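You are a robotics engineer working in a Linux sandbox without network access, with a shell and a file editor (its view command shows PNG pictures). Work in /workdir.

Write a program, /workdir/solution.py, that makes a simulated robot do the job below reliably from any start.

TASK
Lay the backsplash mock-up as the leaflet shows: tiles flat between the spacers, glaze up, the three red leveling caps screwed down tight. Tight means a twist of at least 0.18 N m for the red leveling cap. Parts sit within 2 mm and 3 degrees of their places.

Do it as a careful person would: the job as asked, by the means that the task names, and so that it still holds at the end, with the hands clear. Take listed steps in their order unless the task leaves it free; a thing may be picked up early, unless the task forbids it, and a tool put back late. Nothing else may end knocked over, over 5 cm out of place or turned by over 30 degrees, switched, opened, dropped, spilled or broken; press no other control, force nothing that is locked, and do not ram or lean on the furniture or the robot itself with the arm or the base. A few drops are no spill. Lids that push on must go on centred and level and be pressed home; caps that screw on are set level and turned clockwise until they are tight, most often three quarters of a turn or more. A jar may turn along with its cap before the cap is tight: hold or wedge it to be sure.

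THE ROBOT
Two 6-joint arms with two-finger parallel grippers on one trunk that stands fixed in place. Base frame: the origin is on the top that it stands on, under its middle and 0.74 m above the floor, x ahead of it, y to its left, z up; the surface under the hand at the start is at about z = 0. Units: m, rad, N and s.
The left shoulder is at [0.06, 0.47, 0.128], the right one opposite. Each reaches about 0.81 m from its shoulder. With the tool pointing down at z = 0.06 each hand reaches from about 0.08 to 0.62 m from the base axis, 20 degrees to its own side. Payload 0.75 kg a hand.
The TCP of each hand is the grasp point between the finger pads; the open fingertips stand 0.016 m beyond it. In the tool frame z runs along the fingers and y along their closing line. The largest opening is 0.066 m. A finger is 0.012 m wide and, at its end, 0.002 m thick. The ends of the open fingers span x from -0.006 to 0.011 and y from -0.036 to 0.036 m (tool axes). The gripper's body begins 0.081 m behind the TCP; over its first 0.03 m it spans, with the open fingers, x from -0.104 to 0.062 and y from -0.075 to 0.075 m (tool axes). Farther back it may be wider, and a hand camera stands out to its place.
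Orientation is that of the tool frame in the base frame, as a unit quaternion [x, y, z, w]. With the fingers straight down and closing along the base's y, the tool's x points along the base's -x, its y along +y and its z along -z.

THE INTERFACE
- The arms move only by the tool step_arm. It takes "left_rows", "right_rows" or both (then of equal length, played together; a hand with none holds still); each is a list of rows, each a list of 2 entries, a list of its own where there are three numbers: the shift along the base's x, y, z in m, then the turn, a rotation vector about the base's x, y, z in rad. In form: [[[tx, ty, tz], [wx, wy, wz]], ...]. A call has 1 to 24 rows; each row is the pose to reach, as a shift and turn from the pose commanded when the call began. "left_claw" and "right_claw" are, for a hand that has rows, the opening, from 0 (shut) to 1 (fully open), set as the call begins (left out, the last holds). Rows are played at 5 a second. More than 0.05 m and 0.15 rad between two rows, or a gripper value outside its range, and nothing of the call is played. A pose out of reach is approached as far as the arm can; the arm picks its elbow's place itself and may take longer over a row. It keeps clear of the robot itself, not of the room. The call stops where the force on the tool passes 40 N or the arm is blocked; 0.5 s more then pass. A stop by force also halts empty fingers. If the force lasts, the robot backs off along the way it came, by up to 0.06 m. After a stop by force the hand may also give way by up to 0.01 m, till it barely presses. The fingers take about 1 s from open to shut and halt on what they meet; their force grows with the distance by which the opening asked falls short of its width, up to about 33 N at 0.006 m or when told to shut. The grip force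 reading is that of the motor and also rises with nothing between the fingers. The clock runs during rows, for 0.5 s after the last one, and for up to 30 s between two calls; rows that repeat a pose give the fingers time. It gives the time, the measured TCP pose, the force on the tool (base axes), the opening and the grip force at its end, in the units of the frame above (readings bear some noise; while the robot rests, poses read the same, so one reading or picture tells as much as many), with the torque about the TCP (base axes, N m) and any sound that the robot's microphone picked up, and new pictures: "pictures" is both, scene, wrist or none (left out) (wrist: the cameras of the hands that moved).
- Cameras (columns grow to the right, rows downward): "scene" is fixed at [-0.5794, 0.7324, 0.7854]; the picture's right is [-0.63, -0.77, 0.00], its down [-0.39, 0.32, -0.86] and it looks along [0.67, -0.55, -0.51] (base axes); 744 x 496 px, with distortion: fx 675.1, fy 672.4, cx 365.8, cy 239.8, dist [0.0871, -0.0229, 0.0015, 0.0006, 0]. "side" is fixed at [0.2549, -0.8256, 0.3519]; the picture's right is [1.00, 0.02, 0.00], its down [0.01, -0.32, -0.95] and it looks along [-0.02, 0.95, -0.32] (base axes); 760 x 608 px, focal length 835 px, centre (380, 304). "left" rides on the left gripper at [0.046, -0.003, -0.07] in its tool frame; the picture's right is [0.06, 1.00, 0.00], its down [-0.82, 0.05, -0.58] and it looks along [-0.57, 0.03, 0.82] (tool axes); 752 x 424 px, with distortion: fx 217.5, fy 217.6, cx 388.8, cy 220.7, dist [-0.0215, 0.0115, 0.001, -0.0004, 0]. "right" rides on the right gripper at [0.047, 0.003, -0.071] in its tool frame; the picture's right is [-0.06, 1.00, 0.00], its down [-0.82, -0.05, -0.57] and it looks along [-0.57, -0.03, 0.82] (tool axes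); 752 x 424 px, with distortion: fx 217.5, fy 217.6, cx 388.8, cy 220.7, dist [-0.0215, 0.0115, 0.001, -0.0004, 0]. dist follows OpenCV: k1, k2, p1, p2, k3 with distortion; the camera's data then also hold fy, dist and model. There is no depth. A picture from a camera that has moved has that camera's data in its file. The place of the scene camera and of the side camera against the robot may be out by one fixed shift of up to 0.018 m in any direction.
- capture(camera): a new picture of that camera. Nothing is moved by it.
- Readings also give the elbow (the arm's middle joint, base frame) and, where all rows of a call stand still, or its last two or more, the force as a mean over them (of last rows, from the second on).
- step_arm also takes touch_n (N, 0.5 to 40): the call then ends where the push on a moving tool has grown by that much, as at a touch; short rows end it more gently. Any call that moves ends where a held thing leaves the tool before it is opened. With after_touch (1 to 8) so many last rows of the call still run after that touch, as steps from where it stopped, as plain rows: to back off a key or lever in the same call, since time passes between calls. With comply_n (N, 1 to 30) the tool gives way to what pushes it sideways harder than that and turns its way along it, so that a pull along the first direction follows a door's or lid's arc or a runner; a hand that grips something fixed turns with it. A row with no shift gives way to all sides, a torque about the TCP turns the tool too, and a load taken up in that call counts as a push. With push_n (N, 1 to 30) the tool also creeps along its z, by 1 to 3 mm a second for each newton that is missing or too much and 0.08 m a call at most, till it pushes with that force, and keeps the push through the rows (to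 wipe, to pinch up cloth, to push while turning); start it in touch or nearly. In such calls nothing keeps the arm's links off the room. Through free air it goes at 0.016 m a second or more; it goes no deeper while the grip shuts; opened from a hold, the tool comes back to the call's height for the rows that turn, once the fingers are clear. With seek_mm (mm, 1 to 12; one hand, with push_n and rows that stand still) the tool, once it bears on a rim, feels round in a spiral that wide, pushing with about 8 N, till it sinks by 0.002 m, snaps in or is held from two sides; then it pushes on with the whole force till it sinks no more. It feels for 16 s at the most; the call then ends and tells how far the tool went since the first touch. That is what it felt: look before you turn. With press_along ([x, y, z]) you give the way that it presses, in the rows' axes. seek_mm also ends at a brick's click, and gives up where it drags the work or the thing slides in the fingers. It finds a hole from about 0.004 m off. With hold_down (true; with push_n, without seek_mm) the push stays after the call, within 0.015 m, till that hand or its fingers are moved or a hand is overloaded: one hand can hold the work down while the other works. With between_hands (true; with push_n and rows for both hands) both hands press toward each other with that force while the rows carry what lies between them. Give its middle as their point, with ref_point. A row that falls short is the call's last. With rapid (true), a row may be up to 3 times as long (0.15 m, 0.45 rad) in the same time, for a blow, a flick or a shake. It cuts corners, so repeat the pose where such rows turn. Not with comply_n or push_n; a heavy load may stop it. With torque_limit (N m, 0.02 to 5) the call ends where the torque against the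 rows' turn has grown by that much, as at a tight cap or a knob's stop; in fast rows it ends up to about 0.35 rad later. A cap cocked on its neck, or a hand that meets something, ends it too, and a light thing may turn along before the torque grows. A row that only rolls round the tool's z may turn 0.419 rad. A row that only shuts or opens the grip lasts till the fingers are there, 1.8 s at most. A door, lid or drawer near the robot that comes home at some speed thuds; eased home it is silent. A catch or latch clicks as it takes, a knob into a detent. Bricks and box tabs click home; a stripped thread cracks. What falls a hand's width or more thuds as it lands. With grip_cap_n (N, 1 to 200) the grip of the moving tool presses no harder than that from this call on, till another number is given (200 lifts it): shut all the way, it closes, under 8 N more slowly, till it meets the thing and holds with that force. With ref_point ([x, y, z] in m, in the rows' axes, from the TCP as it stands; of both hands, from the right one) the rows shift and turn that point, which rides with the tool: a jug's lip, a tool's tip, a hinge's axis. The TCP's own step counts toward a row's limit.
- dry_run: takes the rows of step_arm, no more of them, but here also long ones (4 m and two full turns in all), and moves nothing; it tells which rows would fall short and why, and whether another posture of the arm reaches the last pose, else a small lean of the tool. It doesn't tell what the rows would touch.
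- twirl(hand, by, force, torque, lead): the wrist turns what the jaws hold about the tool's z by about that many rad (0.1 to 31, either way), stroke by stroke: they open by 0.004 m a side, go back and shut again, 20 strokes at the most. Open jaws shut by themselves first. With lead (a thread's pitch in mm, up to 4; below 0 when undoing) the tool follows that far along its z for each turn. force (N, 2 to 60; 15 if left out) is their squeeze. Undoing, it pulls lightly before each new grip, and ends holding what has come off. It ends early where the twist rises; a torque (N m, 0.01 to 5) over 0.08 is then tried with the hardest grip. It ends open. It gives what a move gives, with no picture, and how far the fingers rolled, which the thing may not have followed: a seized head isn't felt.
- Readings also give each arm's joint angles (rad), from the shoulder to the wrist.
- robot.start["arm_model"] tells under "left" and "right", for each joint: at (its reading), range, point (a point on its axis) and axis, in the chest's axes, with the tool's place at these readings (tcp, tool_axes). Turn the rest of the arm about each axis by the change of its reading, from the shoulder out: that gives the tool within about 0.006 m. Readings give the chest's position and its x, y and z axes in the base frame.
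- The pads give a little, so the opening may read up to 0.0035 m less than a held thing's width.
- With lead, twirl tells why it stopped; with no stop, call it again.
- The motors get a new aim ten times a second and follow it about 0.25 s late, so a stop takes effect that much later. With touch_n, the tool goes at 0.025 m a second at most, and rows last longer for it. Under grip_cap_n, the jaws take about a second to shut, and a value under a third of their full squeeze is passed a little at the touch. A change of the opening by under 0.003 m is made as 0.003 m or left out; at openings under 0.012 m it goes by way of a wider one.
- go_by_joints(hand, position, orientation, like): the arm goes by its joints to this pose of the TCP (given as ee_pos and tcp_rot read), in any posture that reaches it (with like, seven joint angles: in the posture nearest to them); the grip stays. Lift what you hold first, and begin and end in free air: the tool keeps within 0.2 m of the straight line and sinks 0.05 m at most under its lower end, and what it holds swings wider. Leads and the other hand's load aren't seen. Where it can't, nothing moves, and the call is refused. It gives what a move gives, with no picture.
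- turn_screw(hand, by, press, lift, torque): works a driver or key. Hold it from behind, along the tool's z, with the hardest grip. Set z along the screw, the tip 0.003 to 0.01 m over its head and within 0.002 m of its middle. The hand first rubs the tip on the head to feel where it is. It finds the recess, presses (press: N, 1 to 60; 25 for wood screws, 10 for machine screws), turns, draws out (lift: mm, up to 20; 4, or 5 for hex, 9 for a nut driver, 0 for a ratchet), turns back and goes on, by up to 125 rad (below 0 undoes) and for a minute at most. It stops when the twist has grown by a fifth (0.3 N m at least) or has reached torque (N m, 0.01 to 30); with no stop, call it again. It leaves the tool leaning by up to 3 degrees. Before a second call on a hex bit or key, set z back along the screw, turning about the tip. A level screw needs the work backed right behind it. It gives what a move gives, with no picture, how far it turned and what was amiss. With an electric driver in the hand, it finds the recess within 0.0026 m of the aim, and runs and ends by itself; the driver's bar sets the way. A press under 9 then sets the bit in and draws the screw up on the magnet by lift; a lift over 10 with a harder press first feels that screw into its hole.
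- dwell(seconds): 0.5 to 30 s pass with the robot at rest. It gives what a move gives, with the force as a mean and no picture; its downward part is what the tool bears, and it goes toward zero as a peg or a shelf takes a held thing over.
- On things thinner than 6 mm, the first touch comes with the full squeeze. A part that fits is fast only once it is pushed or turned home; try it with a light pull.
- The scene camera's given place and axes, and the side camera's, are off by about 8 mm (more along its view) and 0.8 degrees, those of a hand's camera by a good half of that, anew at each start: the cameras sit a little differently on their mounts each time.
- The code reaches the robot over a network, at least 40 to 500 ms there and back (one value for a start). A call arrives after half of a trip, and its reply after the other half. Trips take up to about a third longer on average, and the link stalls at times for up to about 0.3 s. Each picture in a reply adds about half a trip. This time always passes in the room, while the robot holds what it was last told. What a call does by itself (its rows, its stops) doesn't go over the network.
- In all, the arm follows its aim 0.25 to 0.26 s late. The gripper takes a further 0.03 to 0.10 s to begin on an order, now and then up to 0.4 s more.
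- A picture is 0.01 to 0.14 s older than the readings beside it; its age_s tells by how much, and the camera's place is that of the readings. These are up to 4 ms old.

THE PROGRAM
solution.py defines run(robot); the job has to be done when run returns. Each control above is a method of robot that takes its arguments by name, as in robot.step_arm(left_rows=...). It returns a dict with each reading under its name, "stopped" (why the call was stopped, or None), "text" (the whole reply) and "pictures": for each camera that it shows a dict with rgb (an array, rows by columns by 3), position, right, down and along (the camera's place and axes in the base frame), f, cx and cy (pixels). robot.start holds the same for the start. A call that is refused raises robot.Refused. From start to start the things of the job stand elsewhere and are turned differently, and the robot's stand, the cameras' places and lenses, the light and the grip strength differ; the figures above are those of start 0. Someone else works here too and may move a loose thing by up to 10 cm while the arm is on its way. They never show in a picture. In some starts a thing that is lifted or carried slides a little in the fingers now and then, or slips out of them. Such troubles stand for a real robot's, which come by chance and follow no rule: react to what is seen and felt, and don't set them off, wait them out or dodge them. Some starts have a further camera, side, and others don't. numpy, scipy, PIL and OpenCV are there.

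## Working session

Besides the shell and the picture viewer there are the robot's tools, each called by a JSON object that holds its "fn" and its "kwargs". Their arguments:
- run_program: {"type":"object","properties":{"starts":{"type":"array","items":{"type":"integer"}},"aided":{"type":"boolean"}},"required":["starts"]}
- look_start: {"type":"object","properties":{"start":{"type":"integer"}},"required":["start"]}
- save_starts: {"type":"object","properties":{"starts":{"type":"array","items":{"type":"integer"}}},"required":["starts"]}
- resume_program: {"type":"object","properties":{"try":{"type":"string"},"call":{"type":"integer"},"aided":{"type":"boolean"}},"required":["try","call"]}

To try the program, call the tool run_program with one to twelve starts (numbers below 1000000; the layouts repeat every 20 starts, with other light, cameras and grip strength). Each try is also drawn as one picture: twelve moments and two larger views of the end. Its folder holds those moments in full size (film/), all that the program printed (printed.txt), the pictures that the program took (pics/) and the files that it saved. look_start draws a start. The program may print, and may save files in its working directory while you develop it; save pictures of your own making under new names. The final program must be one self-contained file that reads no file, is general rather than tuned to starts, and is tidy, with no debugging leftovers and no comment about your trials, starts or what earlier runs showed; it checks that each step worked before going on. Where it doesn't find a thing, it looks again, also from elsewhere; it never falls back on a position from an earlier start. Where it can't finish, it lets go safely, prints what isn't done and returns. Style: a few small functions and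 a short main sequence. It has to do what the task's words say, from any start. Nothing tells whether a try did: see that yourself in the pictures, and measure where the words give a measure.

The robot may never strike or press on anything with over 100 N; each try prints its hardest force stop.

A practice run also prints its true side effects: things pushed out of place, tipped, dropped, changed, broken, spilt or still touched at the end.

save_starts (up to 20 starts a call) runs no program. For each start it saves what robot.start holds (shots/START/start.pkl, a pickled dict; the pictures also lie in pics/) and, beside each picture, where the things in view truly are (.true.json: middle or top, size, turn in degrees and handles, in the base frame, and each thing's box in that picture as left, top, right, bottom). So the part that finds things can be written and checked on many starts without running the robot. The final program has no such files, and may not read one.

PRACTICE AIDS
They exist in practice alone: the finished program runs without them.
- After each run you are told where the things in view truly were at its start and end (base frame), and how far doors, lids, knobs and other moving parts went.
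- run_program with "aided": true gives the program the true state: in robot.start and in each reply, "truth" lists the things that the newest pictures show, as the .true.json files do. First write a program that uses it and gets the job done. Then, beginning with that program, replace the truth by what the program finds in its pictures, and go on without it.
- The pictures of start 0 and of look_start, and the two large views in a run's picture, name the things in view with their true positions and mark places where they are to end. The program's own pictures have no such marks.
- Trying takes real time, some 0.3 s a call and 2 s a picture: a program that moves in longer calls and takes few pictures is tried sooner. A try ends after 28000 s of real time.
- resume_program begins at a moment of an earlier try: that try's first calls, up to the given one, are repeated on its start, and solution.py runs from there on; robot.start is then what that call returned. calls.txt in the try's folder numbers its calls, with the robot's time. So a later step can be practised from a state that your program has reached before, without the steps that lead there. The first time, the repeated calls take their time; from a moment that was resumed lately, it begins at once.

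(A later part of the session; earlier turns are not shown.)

{"fn": "run_program", "kwargs": {"starts": [16,0,5,17], "aided": true}}

```text
start 16: the program ran to its end; ended at 396 s after 313 calls; force stops 0; side effects: none; picture: runs/009_start16/film.png
truly, at the start (base frame, m): tile backer board middle [0.318, 0.018, 0.032], turned -2.0 degrees; white field tile middle [0.267, 0.373, 0.021], turned -99.0 degrees; white field tile middle [0.246, 0.243, 0.021], turned -99.0 degrees; white field tile middle [0.327, 0.23, 0.021], turned -99.0 degrees; white field tile middle [0.429, 0.347, 0.021], turned -99.0 degrees; green accent tile middle [0.348, 0.36, 0.021], turned -99.0 degrees; green half tile middle [0.39, -0.244, 0.021], turned -6.0 degrees; green half tile middle [0.361, -0.31, 0.021], turned -108.0 degrees; red leveling cap middle [0.333, -0.181, 0.026], turned 173.0 degrees; red leveling cap middle [0.293, -0.243, 0.026], turned -108.0 degrees; red leveling cap middle [0.272, -0.312, 0.026], turned -108.0 degrees; black accent tile middle [0.408, 0.217, 0.021], turned -99.0 degrees; small tile carrier middle [0.336, -0.257, 0.008], turned -108.0 degrees; wide tile carrier middle [0.337, 0.295, 0.008], turned -99.0 degrees; tile leaflet middle [0.606, 0.024, 0.133], turned -96.0 degrees; orange crew t-shirt middle [0.557, -0.418, 0.044], its own corners (two of the hem, then the upper outer ends) [[0.463, -0.425, 0.003], [0.567, -0.399, 0.002], [0.476, -0.546, 0.012], [0.488, -0.358, 0.001]], the middle of its top edge [0.667, -0.449, 0.005], 12% lying open
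truly, at the end (base frame, m): tile backer board middle [0.317, 0.019, 0.032], turned -3.0 degrees; white field tile middle [0.268, 0.373, 0.021], turned -99.0 degrees; white field tile middle [0.269, 0.077, 0.035], turned -3.0 degrees; white field tile middle [0.371, 0.072, 0.035], turned -3.0 degrees; white field tile middle [0.43, 0.346, 0.021], turned -99.0 degrees; green accent tile middle [0.318, 0.024, 0.035], turned -3.0 degrees; green half tile middle [0.255, 0.051, 0.045], turned 177.0 degrees; green half tile middle [0.361, -0.31, 0.021], turned -108.0 degrees; red leveling cap middle [0.333, -0.181, 0.026], turned 173.0 degrees; red leveling cap middle [0.294, -0.243, 0.026], turned -108.0 degrees; red leveling cap middle [0.272, -0.312, 0.026], turned -108.0 degrees; black accent tile middle [0.409, 0.216, 0.021], turned -99.0 degrees; wide tile carrier middle [0.339, 0.295, 0.008], turned -99.0 degrees; small tile carrier middle [0.336, -0.257, 0.008], turned -108.0 degrees; tile leaflet middle [0.606, 0.024, 0.133], turned -96.0 degrees
reen half tile [ 361.2 -313.5   25.5    0.1    0.1   69.8] d [ 1.3  0.4  1.5  0.1 -0.1 -0.2] h124 1.00
[323]  #41 c257 leveling cap [ 270.1 -310.8   50.0   -0.3   -0.5    0.0] d [ 1.1 -0.8  3.0 -0.3 -0.5  0.0] h67 1.00
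[323]  #41 c257 leveling cap [ 294.6 -244.7   49.3    0.6   -0.9   -0.0] d [-0.4 -0.7  2.3  0.6 -0.9 -0.0] h67 1.00
[323] pick right green half tile 2.300576744310755
[329]  #42 c260 green half tile [ 387.8 -244.1   27.4   -1.4    1.3  -98.1] d [-6.6 -1.6 -2.5  0.4 -2.0  0.4] h122 0.99
[331]  #43 c263 green half tile [ 387.4 -244.7   26.3    0.5    0.6  -98.1] d [ 0.7 -0.2 -1.1  0.5  2.0  0.1] h120 0.97
[337] miss 0.911985475366798 [-0.3  0.2  0.9]
[339]  #44 c272 green half tile [ 386.3 -245.4   39.8    0.6    0.7  -97.7] d [-0.1 -0.0 -0.6 -0.1  0.0  0.1] h82 0.86
[339] hold [-0.3  0.0  0.3 -0.1  0.0 -0.1] 47.300000000000004
[341] relay [-64.0  24.0  20.0   0.0   0.0   0.0]
[350]  #45 c278 green half tile [255.3  54.3  94.3  -0.1   0.8  84.2] d [ 0.4 -0.1 -2.2  1.0 -0.1 -0.3] h40 0.43
[350] hold [ 0.1  0.4 -1.9  1.0  0.1 -0.4] 46.800000000000004
[350]  #45 c278 board [315.4  22.6  29.9  -0.3  -0.1  -5.4] d [ 0.0 -0.4 -0.1 -0.3 -0.1  0.1] h215 0.82
[355]  #46 c283 green half tile [253.5  54.4  63.3  -1.5  -0.3  85.2] d [ 0.0 -0.0  0.2 -0.3  1.4  0.5] h41 0.43
[355] hold [ 0.4  0.3 -1.7  0.7 -1.3  0.1] 46.800000000000004
[355]  #46 c283 board [315.5  22.8  30.1   0.0   0.1  -5.5] d [ 0.2 -0.1  0.1  0.0  0.1 -0.1] h172 0.74
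[370]  #47 c292 board [316.2  27.5  30.5  -0.0  -0.1  -0.8] d [ 0.0  2.6  0.5 -0.0 -0.1 -0.0] h551 0.83
[370] pick left green half tile 0.44168054766674025
[370]  #48 c293 green half tile [252.3  51.4  49.0   0.1   0.5 -90.8] d [ 1.0 -0.1 -1.0 -0.5  0.0 -0.0] h78 0.63
[374]  #49 c298 green half tile [252.7  51.8  49.4   0.5   0.8 -91.0] d [-0.3  0.4  0.4 -0.3  0.4 -0.2] h65 0.52
[374] TROUBLE the green half tile is not where it was seen
[385]  #50 c305 green half tile [260.7  54.9  45.9   1.7  -0.3  -5.9] d [ 0.7 -1.1 -0.1  1.7 -0.3 -5.9] h113 0.92
[385]  #50 c305 leveling cap [ 279.7 -225.3   65.3    0.5    0.3    0.0] d [ 0.7 -3.3 -3.7  0.5  0.3  0.0] h36 0.52
[385] pick right green half tile 140.17321336131852
[389]  #51 c307 green half tile [253.5  53.6  47.5   0.1  -0.4  84.0] d [-1.9  7.0  1.7 -0.2  1.6 -0.1] h89 0.72
[392]  #52 c310 green half tile [254.0  52.7  49.1  -0.5  -0.3  84.1] d [-0.9 -0.6  1.5  0.0  0.6  0.1] h63 0.51
[392] TROUBLE the green half tile is not where it was seen
not done
[396] real 561 cpu 16

start 0: the program ran to its end; ended at 443 s after 342 calls; force stops 0; side effects: none; picture: runs/009_start0/film.png
truly, at the start (base frame, m): tile backer board middle [0.29, 0.007, 0.032], turned -94.0 degrees; white field tile middle [0.226, 0.373, 0.021], turned -92.0 degrees; white field tile middle [0.222, 0.241, 0.021], turned -92.0 degrees; white field tile middle [0.303, 0.238, 0.021], turned -92.0 degrees; white field tile middle [0.39, 0.367, 0.021], turned -92.0 degrees; green accent tile middle [0.308, 0.37, 0.021], turned -92.0 degrees; green half tile middle [0.337, -0.251, 0.021], turned 140.0 degrees; green half tile middle [0.341, -0.326, 0.021], turned -96.0 degrees; red leveling cap middle [0.269, -0.203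, 0.026], turned -96.0 degrees; red leveling cap middle [0.261, -0.274, 0.026], turned -96.0 degrees; red leveling cap middle [0.253, -0.346, 0.026], turned -96.0 degrees; black accent tile middle [0.385, 0.235, 0.021], turned -92.0 degrees; small tile carrier middle [0.306, -0.279, 0.008], turned -96.0 degrees; wide tile carrier middle [0.306, 0.304, 0.008], turned -92.0 degrees; tile leaflet middle [0.56, -0.038, 0.133], turned -86.0 degrees; orange crew t-shirt middle [0.507, -0.418, 0.044], its own corners (two of the hem, then the upper outer ends) [[0.413, -0.425, 0.003], [0.517, -0.399, 0.002], [0.426, -0.546, 0.012], [0.438, -0.358, 0.001]], the middle of its top edge [0.617, -0.449, 0.005], 12% lying open
truly, at the end (base frame, m): tile backer board middle [0.29, 0.007, 0.032], turned -94.0 degrees; white field tile middle [0.226, 0.373, 0.021], turned -92.0 degrees; white field tile middle [0.35, 0.054, 0.035], turned -94.0 degrees; white field tile middle [0.343, -0.047, 0.035], turned -94.0 degrees; white field tile middle [0.39, 0.367, 0.021], turned -92.0 degrees; green accent tile middle [0.295, 0.006, 0.035], turned -94.0 degrees; green half tile middle [0.3, 0.082, 0.035], turned -4.0 degrees; green half tile middle [0.337, -0.326, 0.021], turned -96.0 degrees; red leveling cap middle [0.269, -0.203, 0.026], turned -96.0 degrees; red leveling cap middle [0.261, -0.274, 0.026], turned -96.0 degrees; red leveling cap middle [0.253, -0.346, 0.026], turned -96.0 degrees; small tile carrier middle [0.306, -0.279, 0.008], turned -96.0 degrees; orange crew t-shirt middle [0.507, -0.418, 0.044], its own corners (two of the hem, then the upper outer ends) [[0.413, -0.425, 0.003], [0.517, -0.399, 0.002], [0.426, -0.546, 0.012], [0.438, -0.358, 0.001]], the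 middle of its top edge [0.617, -0.449, 0.005], 12% lying open; wide tile carrier middle [0.306, 0.304, 0.008], turned -92.0 degrees; black accent tile middle [0.385, 0.235, 0.021], turned -92.0 degrees; tile leaflet middle [0.56, -0.038, 0.133], turned -86.0 degrees
-0.1  1.3  0.1 -0.4 -0.0] h68 1.00
[352]  #45 c274 leveling cap [ 254.9 -340.2   49.3   -0.7   -0.4    0.0] d [-0.1 -0.2  2.3 -0.7 -0.4  0.0] h67 1.00
[352]  #45 c274 leveling cap [ 270.8 -199.7   47.9    1.2   -0.7   -0.0] d [ 0.8 -0.7  0.9  1.2 -0.7 -0.0] h69 1.00
[352] pick right green half tile 0.5929790122307916
[356]  #46 c277 green half tile [ 341.8 -321.7   26.1    0.3    1.1   -5.4] d [-0.8  0.0  0.6  0.2  1.2  1.3] h124 1.00
[358]  #47 c280 green half tile [ 341.2 -321.2   26.2    0.6    1.6   -5.0] d [-0.7  0.4  0.1  0.3  0.6  0.3] h123 1.00
[363] miss 0.8352777125003072 [-0.2 -0.3 -0.8]
[365]  #48 c287 green half tile [ 340.6 -319.9   40.0    1.2    1.3   -4.9] d [ 0.1 -0.1 -0.1  0.6 -0.1  0.1] h87 0.75
[365] hold [-0.1  0.1 -0.9  0.4 -0.4  0.0] 46.699999999999996
[374]  #49 c293 green half tile [283.8 -67.6  94.8   0.4   0.1  85.6] d [-0.1 -0.1 -0.3  0.2 -0.4 -0.5] h32 0.28
[374] TROUBLE the green half tile has slipped in the fingers
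[395]  #50 c307 green half tile [ 325.4 -296.7   46.3    0.3    1.0   68.4] d [-2.3  1.0  0.3  1.0  0.3  8.4] h40 0.32
[395]  #50 c307 green half tile [302.8  95.8  34.5   1.2  -0.4  86.0] d [-8.3  4.7 14.5 -0.3 -1.2  1.0] h120 0.97
[400]  #51 c310 green half tile [293.6  -9.8  45.1  -0.0   0.2  50.8] d [-4.5 -0.7 -0.9  0.1  0.1  0.8] h18 0.15
[404]  #52 c313 green half tile [ 340.9 -321.8   25.5   -0.1    0.2   83.5] d [ 0.2  0.8  1.5  0.2  0.1 -1.5] h124 1.00
[404]  #52 c313 leveling cap [ 262.7 -270.5   49.0    0.3   -0.6   -0.0] d [ 0.7  0.5  2.0  0.3 -0.6 -0.0] h67 1.00
[404]  #52 c313 leveling cap [ 254.9 -340.5   49.0   -0.5   -0.4    0.0] d [-0.1 -0.5  2.0 -0.5 -0.4  0.0] h67 1.00
[404]  #52 c313 leveling cap [ 270.9 -199.8   47.5    0.9   -0.7   -0.0] d [ 0.9  0.2  0.5  0.9 -0.7 -0.0] h68 0.99
[404] pick right green half tile 0.5923382798246428
[407]  #53 c315 green half tile [ 340.5 -321.3   26.3    0.2    1.5   -5.4] d [-0.5  0.4  0.8  0.2  1.3  1.1] h124 1.00
[408]  #54 c317 green half tile [ 339.8 -321.5   26.3    0.7    1.7   -5.1] d [-0.6 -0.2 -0.1  0.5  0.3  0.3] h122 0.99
[414] miss 0.7720905624826813 [ 0.1 -0.4  0.8]
[416]  #55 c325 green half tile [ 339.0 -321.7   39.0    0.6    1.7   -4.7] d [-0.4 -0.1  0.0 -0.1 -0.2 -0.1] h85 0.75
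[416] hold [-0.4  0.1  0.8 -0.0  0.1  0.0] 46.699999999999996
[425]  #56 c331 green half tile [285.0 -68.9  95.2  -0.3   0.5  86.0] d [-0.2 -0.0 -0.4  0.3 -0.0 -0.2] h29 0.26
[425] TROUBLE the green half tile has slipped in the fingers
not done
[442] real 619 cpu 16

start 5: the program ran to its end; ended at 331 s after 285 calls; force stops 0; side effects: none; picture: runs/009_start5/film.png
truly, at the start (base frame, m): tile backer board middle [0.295, -0.005, 0.032], turned 169.0 degrees; white field tile middle [0.276, 0.366, 0.021], turned -90.0 degrees; white field tile middle [0.276, 0.234, 0.021], turned -90.0 degrees; white field tile middle [0.358, 0.234, 0.021], turned -90.0 degrees; white field tile middle [0.44, 0.367, 0.021], turned -90.0 degrees; green accent tile middle [0.358, 0.366, 0.021], turned -90.0 degrees; green half tile middle [0.352, -0.262, 0.021], turned -80.0 degrees; green half tile middle [0.376, -0.335, 0.021], turned -151.0 degrees; red leveling cap middle [0.263, -0.249, 0.026], turned -80.0 degrees; red leveling cap middle [0.286, -0.302, 0.026], turned 159.0 degrees; red leveling cap middle [0.289, -0.39, 0.026], turned -80.0 degrees; small tile carrier middle [0.32, -0.312, 0.008], turned -80.0 degrees; black accent tile middle [0.44, 0.235, 0.021], turned -90.0 degrees; orange crew t-shirt middle [0.557, -0.418, 0.044], its own corners (two of the hem, then the upper outer ends) [[0.463, -0.425, 0.003], [0.567, -0.399, 0.002], [0.476, -0.546, 0.012], [0.488, -0.358, 0.001]], the middle of its top edge [0.667, -0.449, 0.005], 12% lying open; tile leaflet middle [0.601, 0.023, 0.133], turned -88.0 degrees; wide tile carrier middle [0.358, 0.3, 0.008], turned -90.0 degrees
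truly, at the end (base frame, m): tile backer board middle [0.295, -0.005, 0.032], turned 169.0 degrees; white field tile middle [0.276, 0.366, 0.021], turned -90.0 degrees; white field tile middle [0.334, -0.07, 0.035], turned -11.0 degrees; white field tile middle [0.234, -0.05, 0.035], turned -11.0 degrees; white field tile middle [0.44, 0.367, 0.021], turned -90.0 degrees; green accent tile middle [0.294, -0.01, 0.035], turned -11.0 degrees; green half tile middle [0.348, -0.264, 0.021], turned -79.0 degrees; green half tile middle [0.376, -0.335, 0.021], turned -151.0 degrees; red leveling cap middle [0.263, -0.249, 0.026], turned -80.0 degrees; red leveling cap middle [0.286, -0.302, 0.026], turned 159.0 degrees; red leveling cap middle [0.289, -0.39, 0.026], turned -80.0 degrees; small tile carrier middle [0.32, -0.312, 0.008], turned -80.0 degrees; wide tile carrier middle [0.358, 0.3, 0.008], turned -90.0 degrees; orange crew t-shirt middle [0.557, -0.418, 0.044], its own corners (two of the hem, then the upper outer ends) [[0.463, -0.425, 0.003], [0.567, -0.399, 0.002], [0.476, -0.546, 0.012], [0.488, -0.358, 0.001]], the middle of its top edge [0.667, -0.449, 0.005], 12% lying open; black accent tile middle [0.44, 0.235, 0.021], turned -90.0 degrees; tile leaflet middle [0.601, 0.023, 0.133], turned -88.0 degrees
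259]  #39 c223 green half tile [ 350.5 -264.0   26.7   -0.9    1.6   13.3] d [ 0.9 -2.2  0.6 -0.3  1.3  0.5] h124 1.00
[261]  #40 c226 green half tile [ 350.7 -263.9   27.0   -0.7    1.7   13.4] d [ 0.2 -0.0  0.3  0.3  0.0  0.0] h122 0.99
[265] miss 1.119250451569883 [ 0.5 -0.3  1.1]
[267]  #41 c233 green half tile [ 350.7 -263.6   40.7   -0.3    1.4   13.0] d [ 0.4 -0.0 -1.3  0.3 -0.1  0.1] h75 0.65
[267] hold [ 0.7  0.1 -0.1  0.2  0.2  0.1] 46.9
[275]  #42 c239 green half tile [374.6 -21.3  94.6  -0.5  -0.2  80.8] d [ 0.0  0.1 -0.3 -0.3  0.2 -0.4] h31 0.27
[275] TROUBLE the green half tile has slipped in the fingers
[291]  #43 c251 green half tile [268.4  -7.1  38.6  -0.7  -0.2  81.1] d [ 3.7 -2.4 -7.4 -0.4  0.6  6.1] h93 0.75
[291]  #43 c251 green half tile [268.6  -6.5  35.3   0.9  -0.0  81.4] d [-3.1 -2.1 15.3  0.1 -0.9 -3.6] h93 0.75
[296]  #44 c254 green half tile [316.6 -18.9  50.4  -0.1  -0.2  18.3] d [-0.2  1.0  4.4 -0.2 -0.2 -1.7] h20 0.20
[299]  #45 c257 green half tile [ 378.9 -333.1   24.9   -1.0   -0.2   31.2] d [-0.7  0.6  0.9 -1.0  0.3  1.2] h124 1.00
[299]  #45 c257 green half tile [ 348.3 -262.1   25.6    0.0    0.4   13.1] d [ 0.2 -1.0  1.6  0.1  0.4 -1.9] h124 1.00
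[299]  #45 c257 green half tile [ 378.9 -333.1   24.9   -1.0   -0.2   31.2] d [-0.7  0.6  0.9 -1.0  0.3  1.2] h124 1.00
[299]  #45 c257 leveling cap [ 285.6 -303.2   48.8   -0.3   -0.4    0.0] d [ 0.6 -0.2  1.8 -0.3 -0.4  0.0] h66 1.00
[299]  #45 c257 leveling cap [ 292.8 -391.1   46.5   -1.5   -0.4    0.0] d [ 0.8 -0.1 -0.5 -1.5 -0.4  0.0] h69 1.00
[299]  #45 c257 leveling cap [ 260.9 -252.6   49.6    0.5   -0.3   -0.0] d [-0.1 -0.6  2.6  0.5 -0.3 -0.0] h66 1.00
[299]  #45 c257 leveling cap [ 499.0 -457.4   51.7   -0.1    0.2    0.0] d [-2.0 -7.4  4.7 -0.1  0.2  0.0] h38 0.63
[299] pick right green half tile 0.7121043234481728
[302]  #46 c260 green half tile [ 349.9 -264.1   26.5   -0.5    1.6   13.2] d [ 1.0 -2.2  0.9 -0.2  1.2  0.1] h124 1.00
[304]  #47 c263 green half tile [ 349.6 -264.2   26.6   -0.4    1.6   13.3] d [-0.3 -0.0  0.1  0.1  0.0  0.0] h123 0.99
[308] miss 0.5652367100974587 [ 0.1 -0.3  0.6]
[310]  #48 c270 green half tile [ 349.8 -263.9   39.4   -0.5    1.7   13.5] d [ 0.4  0.0 -1.1 -0.1 -0.1  0.1] h76 0.66
[310] hold [ 0.5 -0.0 -0.5 -0.1  0.1  0.1] 46.9
[318]  #49 c276 green half tile [373.6 -24.7  95.4   2.2  -0.6  81.2] d [-2.3  0.5  1.0 -0.4 -2.7  0.0] h41 0.36
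[318] TROUBLE the green half tile has slipped in the fingers
not done
[331] real 458 cpu 14

start 17: the program ran to its end; ended at 371 s after 249 calls; force stops 2, the hardest at 45 N; side effects: none; picture: runs/009_start17/film.png
truly, at the start (base frame, m): tile backer board middle [0.29, -0.046, 0.032], turned -19.0 degrees; white field tile middle [0.262, 0.317, 0.021], turned -87.0 degrees; white field tile middle [0.269, 0.185, 0.021], turned -87.0 degrees; white field tile middle [0.351, 0.189, 0.021], turned -87.0 degrees; white field tile middle [0.426, 0.325, 0.021], turned -87.0 degrees; green accent tile middle [0.344, 0.321, 0.021], turned -87.0 degrees; green half tile middle [0.39, -0.291, 0.021], turned -92.0 degrees; green half tile middle [0.379, -0.362, 0.021], turned -62.0 degrees; red leveling cap middle [0.306, -0.259, 0.026], turned -92.0 degrees; red leveling cap middle [0.289, -0.341, 0.026], turned 48.0 degrees; red leveling cap middle [0.301, -0.403, 0.026], turned -92.0 degrees; black accent tile middle [0.433, 0.194, 0.021], turned -87.0 degrees; wide tile carrier middle [0.347, 0.255, 0.008], turned -87.0 degrees; small tile carrier middle [0.348, -0.332, 0.008], turned -92.0 degrees; tile leaflet middle [0.612, -0.073, 0.133], turned -94.0 degrees; orange crew t-shirt middle [0.557, -0.468, 0.044], its own corners (two of the hem, then the upper outer ends) [[0.463, -0.475, 0.003], [0.567, -0.449, 0.002], [0.476, -0.596, 0.012], [0.488, -0.408, 0.001]], the middle of its top edge [0.667, -0.499, 0.005], 12% lying open
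truly, at the end (base frame, m): tile backer board middle [0.29, -0.045, 0.032], turned -19.0 degrees; white field tile middle [0.262, 0.317, 0.021], turned -87.0 degrees; white field tile middle [0.26, 0.024, 0.035], turned -19.0 degrees; white field tile middle [0.356, -0.008, 0.035], turned -19.0 degrees; white field tile middle [0.426, 0.325, 0.021], turned -87.0 degrees; green accent tile middle [0.289, -0.042, 0.038], turned -24.0 degrees; green half tile middle [0.39, -0.291, 0.021], turned -92.0 degrees; green half tile middle [0.379, -0.362, 0.021], turned -62.0 degrees; red leveling cap middle [0.306, -0.259, 0.026], turned -92.0 degrees; red leveling cap middle [0.289, -0.341, 0.026], turned 48.0 degrees; red leveling cap middle [0.301, -0.403, 0.026], turned -92.0 degrees; small tile carrier middle [0.348, -0.332, 0.008], turned -92.0 degrees; black accent tile middle [0.433, 0.194, 0.021], turned -87.0 degrees; wide tile carrier middle [0.347, 0.255, 0.008], turned -87.0 degrees; tile leaflet middle [0.612, -0.073, 0.133], turned -94.0 degrees; orange crew t-shirt middle [0.557, -0.468, 0.044], its own corners (two of the hem, then the upper outer ends) [[0.463, -0.475, 0.003], [0.567, -0.449, 0.002], [0.476, -0.596, 0.012], [0.488, -0.408, 0.001]], the middle of its top edge [0.667, -0.499, 0.005], 12% lying open
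 green accent tile [293.7 -37.3  43.2  -4.7   4.0 -30.4] d [-1.2 -2.1  0.2 -6.0  1.6 -5.1] h184 0.96
[298]    truth white field tile [-51.2  51.7   5.0] 0.0 0
[298]    truth white field tile [50.4 51.7  5.0] 0.0 0
[298]    truth green accent tile [-1.9 -2.2  8.0] -5.0 7
[298] in slot [-1.2 -2.1  3.2 -6.0  1.6 -5.1]
[310] dragged [10.2  7.8  7.2] from [10.3 -2.7  5.0] [-3.5  9.3 -0.8]
[313] dragged [19.1  2.8  4.0] from [10.3 -2.7  5.0] [ 4.0 -9.6  9.7]
[319]  #28 c210 board [295.9 -36.2  30.0  -0.0  -0.1 -25.3] d [ 0.2 -0.1 -0.0 -0.0 -0.1  0.0] h361 0.81
[319]  #28 c210 green accent tile [293.8 -37.5  43.1  -4.4   3.8 -30.3] d [-1.2 -2.1  3.1 -5.6  1.6 -5.0] h185 0.97
[319]  #28 c210 green accent tile [293.8 -37.5  43.2  -4.4   3.9 -30.3] d [-1.2 -2.1  0.2 -5.7  1.7 -5.0] h185 0.97
[319]    truth white field tile [-51.2  51.7   5.0] 0.0 0
[319]    truth white field tile [50.4 51.7  5.0] 0.0 0
[319]    truth green accent tile [-1.9 -2.2  8.0] -5.0 7
[319] in slot [-1.2 -2.1  3.1 -5.6  1.6 -5.0]
[319] TROUBLE the green accent tile does not settle between its spacers
[328]  #29 c216 green accent tile [283.9 -37.0  44.0  -1.2   3.3 149.5] d [-1.2  0.1 -2.0  2.6 -2.2 -0.5] h183 0.96
[328] pick left green accent tile 136.24304326056816
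[332]  #30 c219 green accent tile [293.7 -39.2  43.1  -4.2   3.5 -30.4] d [ 9.6  3.1 -0.4 -2.8 -1.3 -0.0] h188 0.98
[334]  #31 c221 green accent tile [293.7 -37.5  43.3  -5.5   3.7 -30.6] d [-0.9  1.4  0.3 -1.2 -0.6 -0.2] h173 0.91
[341] STOP left stopped in row 1 (left hand): the force on the tool passed its limit at 40 N (the readings are from after the stop); the commanded pose is now the measured one
[341] miss 7.804584672108746 [-1.6  1.7 -8.1]
[341] TROUBLE the fingers do not get down beside the green accent tile
[349]  #32 c232 green accent tile [284.5 -37.1  43.4  -1.4   3.1 149.6] d [-1.8  1.8 -2.6  2.8 -2.0 -0.4] h186 0.97
[349] pick left green accent tile 136.09784510604152
[353]  #33 c235 green accent tile [293.7 -38.8  43.4  -4.3   3.8 -30.4] d [ 8.8  3.1  0.5 -2.9 -0.9 -0.0] h186 0.97
[358]  #34 c240 green accent tile [293.5 -37.6  43.3  -5.6   3.8 -30.6] d [-0.8  0.9 -0.0 -1.1 -0.7 -0.3] h178 0.93
[366] STOP left stopped in row 1 (left hand): the force on the tool passed its limit at 45 N (the readings are from after the stop); the commanded pose is now the measured one
[366] miss 7.774953039477396 [-1.8 -0.3 -8.0]
[366] TROUBLE the fingers do not get down beside the green accent tile
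not done
[370] real 488 cpu 11
```

```bash
cd /workdir; ls; cat build.sh; wc -l dev/p1.py dev/p2.py dev/p3.py dev/dbg.py; cat dev/p1.py
```

```text
build.sh
dev
pics
runs
shots
solution.py
start0
tab.py
tab.txt
cd /workdir; cat dev/p1.py dev/p2.py dev/p3.py dev/dbg.py > solution.py; cp solution.py /tmp/sol.py; (cd /tmp; python -c "import sol")
  369 dev/p1.py
  172 dev/p2.py
  419 dev/p3.py
   63 dev/dbg.py
 1023 total
"""Lay the backsplash mock-up: seven tiles between the spacers, then three leveling caps.

Lengths are in mm and angles in rad. Poses are 4 x 4 matrices. The board's frame lies on the
bed in the middle of the tile field, x along the rows and y away from the label. A tile's
frame lies in the middle of its glaze, a cap's in the middle of its top.
"""
import itertools
from collections import namedtuple

import cv2
import numpy as np
from numpy.linalg import inv, norm
from scipy.spatial.transform import Rotation

DEG = np.pi / 180
BRIGHT = np.array([1, 1, 1]) / 3
COOL = np.array([-0.8, -0.8, 1.6])
BLUE = np.array([0, 0.3, 0.7])
GREEN = np.array([-1.0, 1.0, 0])
RED = np.array([1.0, -0.6, -0.4])

Kind = namedtuple("Kind", "name length width height colour")
WHITE = Kind("white tile", 99, 48, 10, BLUE)
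ACCENT = Kind("green accent tile", 99, 48, 10, GREEN)
HALF = Kind("green half tile", 48, 48, 10, GREEN)
CAP = Kind("leveling cap", 37, 37, 33, RED)

BED_Z = 30.0
RIM = 5.0
TIP = 16.0
STRAP_TOP = 35.0
STRAPS = [(0, 25.5), (-51, -25.5), (51, -25.5)]
# Spacers and trim as middle x, middle y, half length in x, half length in y.
SPACERS = ([(x, y, 10.8, 1) for x in (-84.2, -25.1, 25.1, 84.2) for y in (-25.5, 25.5)]
           + [(x, y, 1, 13.8) for x, y in ((0, 51), (0, -51), (51, 0), (-51, 0))])
TRIM = [(0, 77.3, 101.3, 1.75), (0, -77.3, 101.3, 1.75), (103, 0, 1.75, 75.6), (-103, 0, 1.75, 75.6)]
OUTLINE = (0, -4.75, 140, 110)
LABEL = (0, -99.2, 75.3, 8.05)


# ---------------------------------------------------------------- poses

def pose(turn=(0, 0, 0), shift=(0, 0, 0)):
    matrix = np.eye(4)
    matrix[:3, :3] = cv2.Rodrigues(np.array(turn, float))[0]
    matrix[:3, 3] = shift
    return matrix


def flat(x=0, y=0, z=0, yaw=0):
    return pose((0, 0, yaw), (x, y, z))


def moved(frame, points):
    return np.asarray(points, float) @ frame[:3, :3].T + frame[:3, 3]


def turn_of(frame):
    return Rotation.from_matrix(frame[:3, :3]).as_rotvec()


def yaw_of(frame):
    return np.arctan2(frame[1, 0], frame[0, 0])


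def tilt_of(frame):
    return np.arccos(min(1.0, abs(frame[2, 2])))


def wrap(angle, period=2 * np.pi):
    return (angle + period / 2) % period - period / 2


# ---------------------------------------------------------------- pictures

class View:
    """A hand camera's picture, with the camera's pose and a mask of what the fingers leave free."""

    def __init__(self, picture, camera=None):
        self.rgb = cv2.GaussianBlur(picture["rgb"].astype(np.float32), (0, 0), 0.6)
        self.focal = np.array([picture["f"], picture.get("fy", picture["f"])])
        self.centre = np.array([picture["cx"], picture["cy"]])
        self.dist = picture.get("dist", np.zeros(5))
        self.camera = camera
        self.free = np.pad(np.ones(np.array(self.rgb.shape[:2]) - 6, np.float32), 3)

    def pixels(self, points):
        """Pixels of points in the camera's frame."""
        xy = np.clip(points[..., :2] / np.maximum(points[..., 2:], 1), -3, 3)
        x, y, r = xy[..., 0], xy[..., 1], (xy ** 2).sum(-1)
        k1, k2, p1, p2, k3 = self.dist
        gain = 1 + r * (k1 + r * (k2 + r * k3))
        bent = np.stack([x * gain + 2 * p1 * x * y + p2 * (r + 2 * x * x),
                         y * gain + 2 * p2 * x * y + p1 * (r + 2 * y * y)], -1)
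        return bent * self.focal + self.centre

    def sample(self, pixels):
        """Colours at a grid of pixels, and whether they are in free view."""
        grid = pixels.astype(np.float32)
        return (cv2.remap(self.rgb, grid, None, cv2.INTER_CUBIC, borderMode=cv2.BORDER_REPLICATE),
                cv2.remap(self.free, grid, None, cv2.INTER_NEAREST))

    def plan(self, frame, half, step):
        """The picture as laid on the x-y plane of a frame, out to +-half."""
        x, y = np.meshgrid(np.arange(-half, half + 1, step), np.arange(-half, half + 1, step))
        points = np.stack([x, y, 0 * x], -1)
        return self.sample(self.pixels(moved(inv(self.camera) @ frame, points)))

    def hide_fingers(self, mount, opening):
        rows, columns = self.free.shape
        for side in (-1, 1):
            corners = np.array([(-18, 3, -26), (-2, -1.2, 16.5), (9.5, -1.2, 16.5), (9.5, 3, 16.5), (17, 17.5, -16)])
            rim = self.pixels(moved(inv(mount), (corners + (0, opening / 2, 0)) * (1, side, 1)))
            edge = columns * (side > 0)
            around = [(edge, rim[-1, 1] - 14), (edge, rows), (rim[0, 0], rows)]
            cv2.fillPoly(self.free, [np.vstack([rim, around]).astype(np.int32)], 0)


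# ---------------------------------------------------------------- edge models
# An edge model has a row for each point: place, tangent, outward way, and the colour
# that is stronger inside the edge than outside it.

def line(start, end, outward, colour, spacing=2.5):
    start, end = np.array(start, float), np.array(end, float)
    length = norm(end - start)
    share = np.linspace(0.08, 0.92, max(2, int(length / spacing)))[:, None]
    rest = np.r_[(end - start) / length, outward, colour]
    return np.c_[start + share * (end - start), np.tile(rest, (len(share), 1))]


def sides(box, z, eye):
    """For each side of a level rectangle: its ends, its outward way, and whether it faces the eye."""
    x, y, a, b = box
    for nx, ny in ((1, 0), (-1, 0), (0, 1), (0, -1)):
        middle, half = np.array([x + nx * a, y + ny * b, z]), np.array([abs(ny) * a, abs(nx) * b, 0])
        yield middle - half, middle + half, (nx, ny, 0), (eye - middle) @ (nx, ny, 0) > 0


def placed(frame, edges):
    turn = frame[:3, :3].T
    return np.c_[moved(frame, edges[:, :3]), edges[:, 3:6] @ turn, edges[:, 6:9] @ turn, edges[:, 9:]]


def unhidden(edges, eye, things):
    """The edge points that none of the things, given as (kind, frame), hides from the eye."""
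    for kind, frame in things:
        half = np.array([kind.length, kind.width, kind.height]) / 2
        inside = inv(frame @ flat(z=-half[2]))
        start = moved(inside, eye)
        way = moved(inside, edges[:, :3]) - start + 1e-9
        bounds = (np.array([-half - 1, half + (1, 1, -0.5)])[:, None] - start) / way
        enter, leave = bounds.min(0).max(1), bounds.max(0).min(1)
        edges = edges[(enter > leave) | (enter > 1)]
    return edges


def finger_edges(opening):
    edges = []
    for side in (-1, 1):
        def at(x, y, z):
            return x, side * (opening / 2 + y), z
        edges += [line(at(0, -0.2, TIP), at(7.5, -0.2, TIP), (0, -side, 0), -BRIGHT, 0.7),
                  line(at(-1.04, -0.2, TIP), at(-16.83, 4.25, -26), (0, -side, 0), -BRIGHT, 1.7),
                  line(at(8.45, 2.41, TIP), at(15.11, 17.57, -18), (1, 0, 0), -BRIGHT, 1.5)]
    return np.vstack(edges)


def tile_edges(kind, eye, lifted):
    box = (0, 0, kind.length / 2 - 0.3, kind.width / 2 - 0.3)
    edges = []
    for start, end, outward, facing in sides(box, -0.3, eye):
        crease = facing and kind.colour is GREEN
        edges.append(line(start, end, outward, kind.colour + crease * BRIGHT / 2, 1.5))
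        if lifted and (eye - start) @ outward > 12:
            edges.append(line(start - (0, 0, 9.4), end - (0, 0, 9.4), outward, kind.colour, 2))
    return np.vstack(edges)


def cap_edges(eye):
    angle = np.arange(0, 360, 6) * DEG
    outward = np.c_[np.cos(angle), np.sin(angle), 0 * angle]
    tangent = np.c_[-np.sin(angle), np.cos(angle), 0 * angle]
    hole = np.c_[outward * 4.6, tangent, outward, np.tile((-1, 0, 0), (len(angle), 1))]
    rim = outward * 18.5
    rim[:, 2] = np.where(((eye - rim) * outward).sum(1) > 0, -33, -31)
    on_top = rim + (eye - rim) * np.linspace(0, 1, 12)[:, None, None] * (-rim[:, 2:] / (eye[2] - rim[:, 2:]))
    seen = norm(on_top[..., :2], axis=-1).min(0) > 15.5
    return np.vstack([hole[::2], np.c_[rim, tangent, outward, np.tile(RED, (len(angle), 1))][seen]])


def part_edges(kind, eye, lifted=False):
    return cap_edges(eye) if kind is CAP else tile_edges(kind, eye, lifted)


def board_edges(eye, fine=True):
    edges = [line(a, b, out, COOL, 3) for a, b, out, _ in sides(OUTLINE, 0, eye)]
    edges += [line(a, b, out, -COOL, 3) for a, b, out, _ in sides(LABEL, 0, eye)]
    for box in (SPACERS + TRIM) * fine:
        edges += [line(a, b, out, BRIGHT, 2 if box in SPACERS else 3)
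                  for a, b, out, facing in sides(box, RIM + 0.3, eye) if not facing and norm(b - a) > 10]
    return np.vstack(edges)


# ---------------------------------------------------------------- fitting

def measure(view, edges, reach):
    """Look across each edge point (camera's frame) for the edge: pixel, normal, strength, in view."""
    here = view.pixels(edges[:, :3])
    tangent = view.pixels(edges[:, :3] + 0.1 * edges[:, 3:6]) - here
    normal = tangent[:, ::-1] * (1, -1) / (norm(tangent, axis=1, keepdims=True) + 1e-12)
    normal *= np.sign(((view.pixels(edges[:, :3] + 0.1 * edges[:, 6:9]) - here) * normal).sum(1))[:, None]
    steps = np.arange(-reach - 1, reach + 1.1, 0.5)
    colours, free = view.sample(here[:, None] + steps[:, None] * normal[:, None])
    profile = np.einsum("nsc,nc->ns", colours, edges[:, 9:])
    slope = (profile[:, :-2] - profile[:, 2:]) * free[:, 1:-1]
    before, middle, after, steps = slope[:, :-2], slope[:, 1:-1], slope[:, 2:], steps[2:-2]
    peaks = np.where((middle >= before) & (middle > after), middle, 0)
    best = np.arange(len(edges)), (peaks * np.exp(-0.7 * (steps / reach) ** 2)).argmax(1)
    bend = np.minimum(before[best] - 2 * middle[best] + after[best], -1e-6)
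    offset = steps[best[1]] + np.clip(0.25 * (before[best] - after[best]) / bend, -0.5, 0.5)
    return here + offset[:, None] * normal, normal, peaks[best], free[:, len(steps) // 2 + 2] > 0


Fit = namedtuple("Fit", "frame hits share")


def fit(shots, start, doubt, reaches, prior=None):
    """Fit a frame, given in the camera's, to (view, edges) pairs; doubt holds it near the prior."""
    view, frame = shots[0][0], start
    prior = start if prior is None else prior
    points = np.vstack([edges[:, :3] for _, edges in shots])
    nudges = np.array([np.eye(4)] + [pose(d[:3], d[3:]) for d in np.diag([1e-5] * 3 + [1e-3] * 3)])
    for reach in reaches:
        found = [measure(shot, placed(frame, edges), reach) for shot, edges in shots]
        target, normal, strength, free = map(np.concatenate, zip(*found))
        trust = np.clip((strength - 3) / 6, 0, 1) * free
        for _ in range(4):
            frames = frame @ nudges
            shifted = points @ frames[:, :3, :3].transpose(0, 2, 1) + frames[:, None, :3, 3]
            misses = ((view.pixels(shifted) - target) * normal).sum(-1)
            slopes = (misses[1:] - misses[0]).T / ([1e-5] * 3 + [1e-3] * 3)
            weight = trust / (1 + (misses[0] / (reach / 4)) ** 2) / (reach / 2) ** 2
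            off = inv(prior) @ frame
            step = np.linalg.solve(slopes.T * weight @ slopes + np.diag(np.power(doubt, -2.0)),
                                   -slopes.T @ (weight * misses[0]) - np.r_[turn_of(off), off[:3, 3]] / np.square(doubt))
            frame = frame @ pose(step[:3], step[3:])
    hits = (trust * (abs(misses[0]) < 0.8)).sum()
    return Fit(frame, hits, hits / max(1, free.sum()))


def spread(tilt, yaw, across, height):
    return np.array([tilt * DEG, tilt * DEG, yaw * DEG, across, across, height], float)


def likely_shifts(view, edges, frame, shifts, count):
    """Those of the shifts of a frame that lay its edges best on the picture's."""
    edges = placed(frame, edges)
    here, normal = view.pixels(edges[:, :3]), measure(view, edges, 1)[1]
    pixels = view.pixels(edges[:, :3] + (shifts @ frame[:3, :3].T)[:, None])
    (inner, free), (outer, _) = view.sample(pixels - 2 * normal), view.sample(pixels + 2 * normal)
    score = (np.clip(np.einsum("knc,nc->kn", inner - outer, edges[:, 9:]), -20, 40) * free).sum(1)
    return [frame @ pose(shift=shift) for shift in shifts[np.argsort(-score)[:count]]]


def grid(*axes):
    return np.array(list(itertools.product(*axes)), float)


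def fit_mount(shots, nominal):
    """The camera's true pose on the hand, from the fingers' outlines in (view, opening) pairs."""
    shots = [(view, finger_edges(opening)) for view, opening in shots]
    steps = np.arange(-16, 17, 2)
    starts = likely_shifts(*shots[0], inv(nominal), grid(steps, steps, steps), 6)
    fits = [fit(shots, start, spread(0.6, 0.6, 8, 8), (5, 3, 2, 1.5, 1.5), inv(nominal)) for start in starts]
    best = max(fits, key=lambda result: result.hits)
    return best._replace(frame=inv(best.frame))


def fit_board(view, guess, laid, others, doubt):
    """The board's pose near a guess. Laid parts are given in its frame, others in the base's."""
    eye = moved(inv(guess), view.camera[:3, 3])
    others = [(kind, inv(guess) @ frame) for kind, frame in others]
    edges = [unhidden(board_edges(eye), eye, laid + others)]
    for index, (kind, frame) in enumerate(laid):
        outline = placed(frame, part_edges(kind, moved(inv(frame), eye)))[::3]
        edges.append(unhidden(outline, eye, others + [part for part in laid if part[0] is CAP and kind is not CAP]))
    shots, prior = [(view, np.vstack(edges))], inv(view.camera) @ guess
    coarse = [(view, unhidden(board_edges(eye, False), eye, laid + others))]
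    steps = np.linspace(-2, 2, 17) * doubt[3]
    starts = [prior, fit(coarse, prior, doubt, (16, 12, 8, 5, 3)).frame]
    starts += likely_shifts(*shots[0], prior, grid(steps, steps, (-doubt[5], 0, doubt[5])), 2)
    best = max((fit(shots, start, doubt, (6, 4, 3, 2, 1.5), prior) for start in starts), key=lambda result: result.hits)
    return best._replace(frame=view.camera @ best.frame)


def fit_part(view, kind, guess, doubt, others=(), lifted=False):
    """A tile's or a cap's pose near a guess."""
    eye, prior = moved(inv(guess), view.camera[:3, 3]), inv(view.camera) @ guess
    edges = unhidden(part_edges(kind, eye, lifted), eye, [(other, inv(guess) @ frame) for other, frame in others])
    if len(edges) < 20:
        return Fit(guess, 0, 0)
    steps = np.linspace(-2, 2, 11)
    starts = [prior] + likely_shifts(view, edges, prior, grid(steps * doubt[3], steps * doubt[4], steps[1::2] * doubt[5]), 2)
    best = max((fit([(view, edges)], start, doubt, (6, 4, 3, 2, 1.5), prior) for start in starts), key=lambda result: result.hits)
    return best._replace(frame=view.camera @ best.frame)


# ---------------------------------------------------------------- searching

def search_board(view, around):
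    """A rough pose of the board: a grey rectangle with a yellow label, on warm wood."""
    half, step = 320, 4
    colours, free = view.plan(flat(*around, BED_Z), half, step)
    warmth = np.log((colours[..., :2].clip(0).mean(-1) + 10) / (colours[..., 2].clip(0) + 10))
    level = np.percentile(warmth[free > 0], (10, 75)).mean()
    grey = (np.clip((level - warmth) / 0.08, -1, 1) * free).astype(np.float32)
    x, y = np.meshgrid(*[np.arange(-200, 201, step)] * 2)
    best = (-np.inf,)
    for yaw in np.arange(0, 360, 3) * DEG:
        along, across = x * np.cos(yaw) + y * np.sin(yaw), y * np.cos(yaw) - x * np.sin(yaw)

        def within(box, margin=0):
            return 1.0 * (abs(along - box[0]) < box[2] + margin) * (abs(across - box[1]) < box[3] + margin)
        pattern = 2 * within(OUTLINE) - within(OUTLINE, 14) - 0.7 * within(OUTLINE, -30) - 2 * within(LABEL)
        _, score, _, (column, row) = cv2.minMaxLoc(cv2.filter2D(grey, -1, pattern, borderType=cv2.BORDER_CONSTANT))
        best = max(best, (score, column * step - half, row * step - half, yaw))
    return flat(around[0] + best[1], around[1] + best[2], BED_Z, best[3])


def search_tiles(view, kind, around, z, half=220):
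    """Rough poses of rectangles of a tile's size and colour that stand out on all four sides."""
    step, found = 2, []
    a, b = kind.length // 2 // step, kind.width // 2 // step
    for yaw in np.arange(0, 90 if kind is HALF else 180, 5) * DEG:
        frame = flat(*around, z, yaw)
        colours, free = view.plan(frame, half, step)
        tone = (colours @ kind.colour).astype(np.float32)
        contrast = []
        for axis, reach, length in ((1, a, b), (0, b, a)):
            window = (1, 2 * length - 5) if axis else (2 * length - 5, 1)
            seen = np.roll(free, 2, axis) * np.roll(free, -2, axis)
            rise = np.clip(np.roll(tone, -2, axis) - np.roll(tone, 2, axis), -50, 50) * seen
            rise = cv2.blur(rise, window) / np.maximum(cv2.blur(seen, window), 0.5)
            contrast += [np.roll(rise, reach, axis), -np.roll(rise, -reach, axis)]
        score = np.min(contrast, 0) + 0.3 * np.mean(contrast, 0)
        for row, column in zip(*np.nonzero((score == cv2.dilate(score, np.ones((15, 15)))) & (np.min(contrast, 0) > 8))):
            found.append((score[row, column], frame @ flat(column * step - half, row * step - half)))
    return distinct([frame for _, frame in sorted(found, key=lambda item: -item[0])])


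def search_caps(view, around, z, half=220):
    """Rough poses of caps: dark holes in red tops."""
    colours, free = view.plan(flat(*around, z), half, 1)
    red, rest = colours[..., 0], colours[..., 1:].mean(-1)
    ring = cv2.circle(np.zeros((23, 23), np.float32), (11, 11), 9, 1, 1)
    all_red = cv2.filter2D(((red > 1.45 * rest + 10) & (free > 0)).astype(np.float32), -1, ring / ring.sum())
    dark = 1 - cv2.blur(red, (5, 5)) / (cv2.filter2D(red, -1, ring / ring.sum()) + 1)
    score = (dark * (all_red > 0.9)).astype(np.float32)
    rows, columns = np.nonzero((score == cv2.dilate(score, np.ones((21, 21)))) & (score > 0.35))
    order = np.argsort(-score[rows, columns])
    return distinct([flat(around[0] + columns[i] - half, around[1] + rows[i] - half, z) for i in order])


def distinct(frames, apart=25):
    kept = []
    for frame in frames:
        if all(norm((frame - other)[:2, 3]) > apart for other in kept):
            kept.append(frame)
    return kept
```

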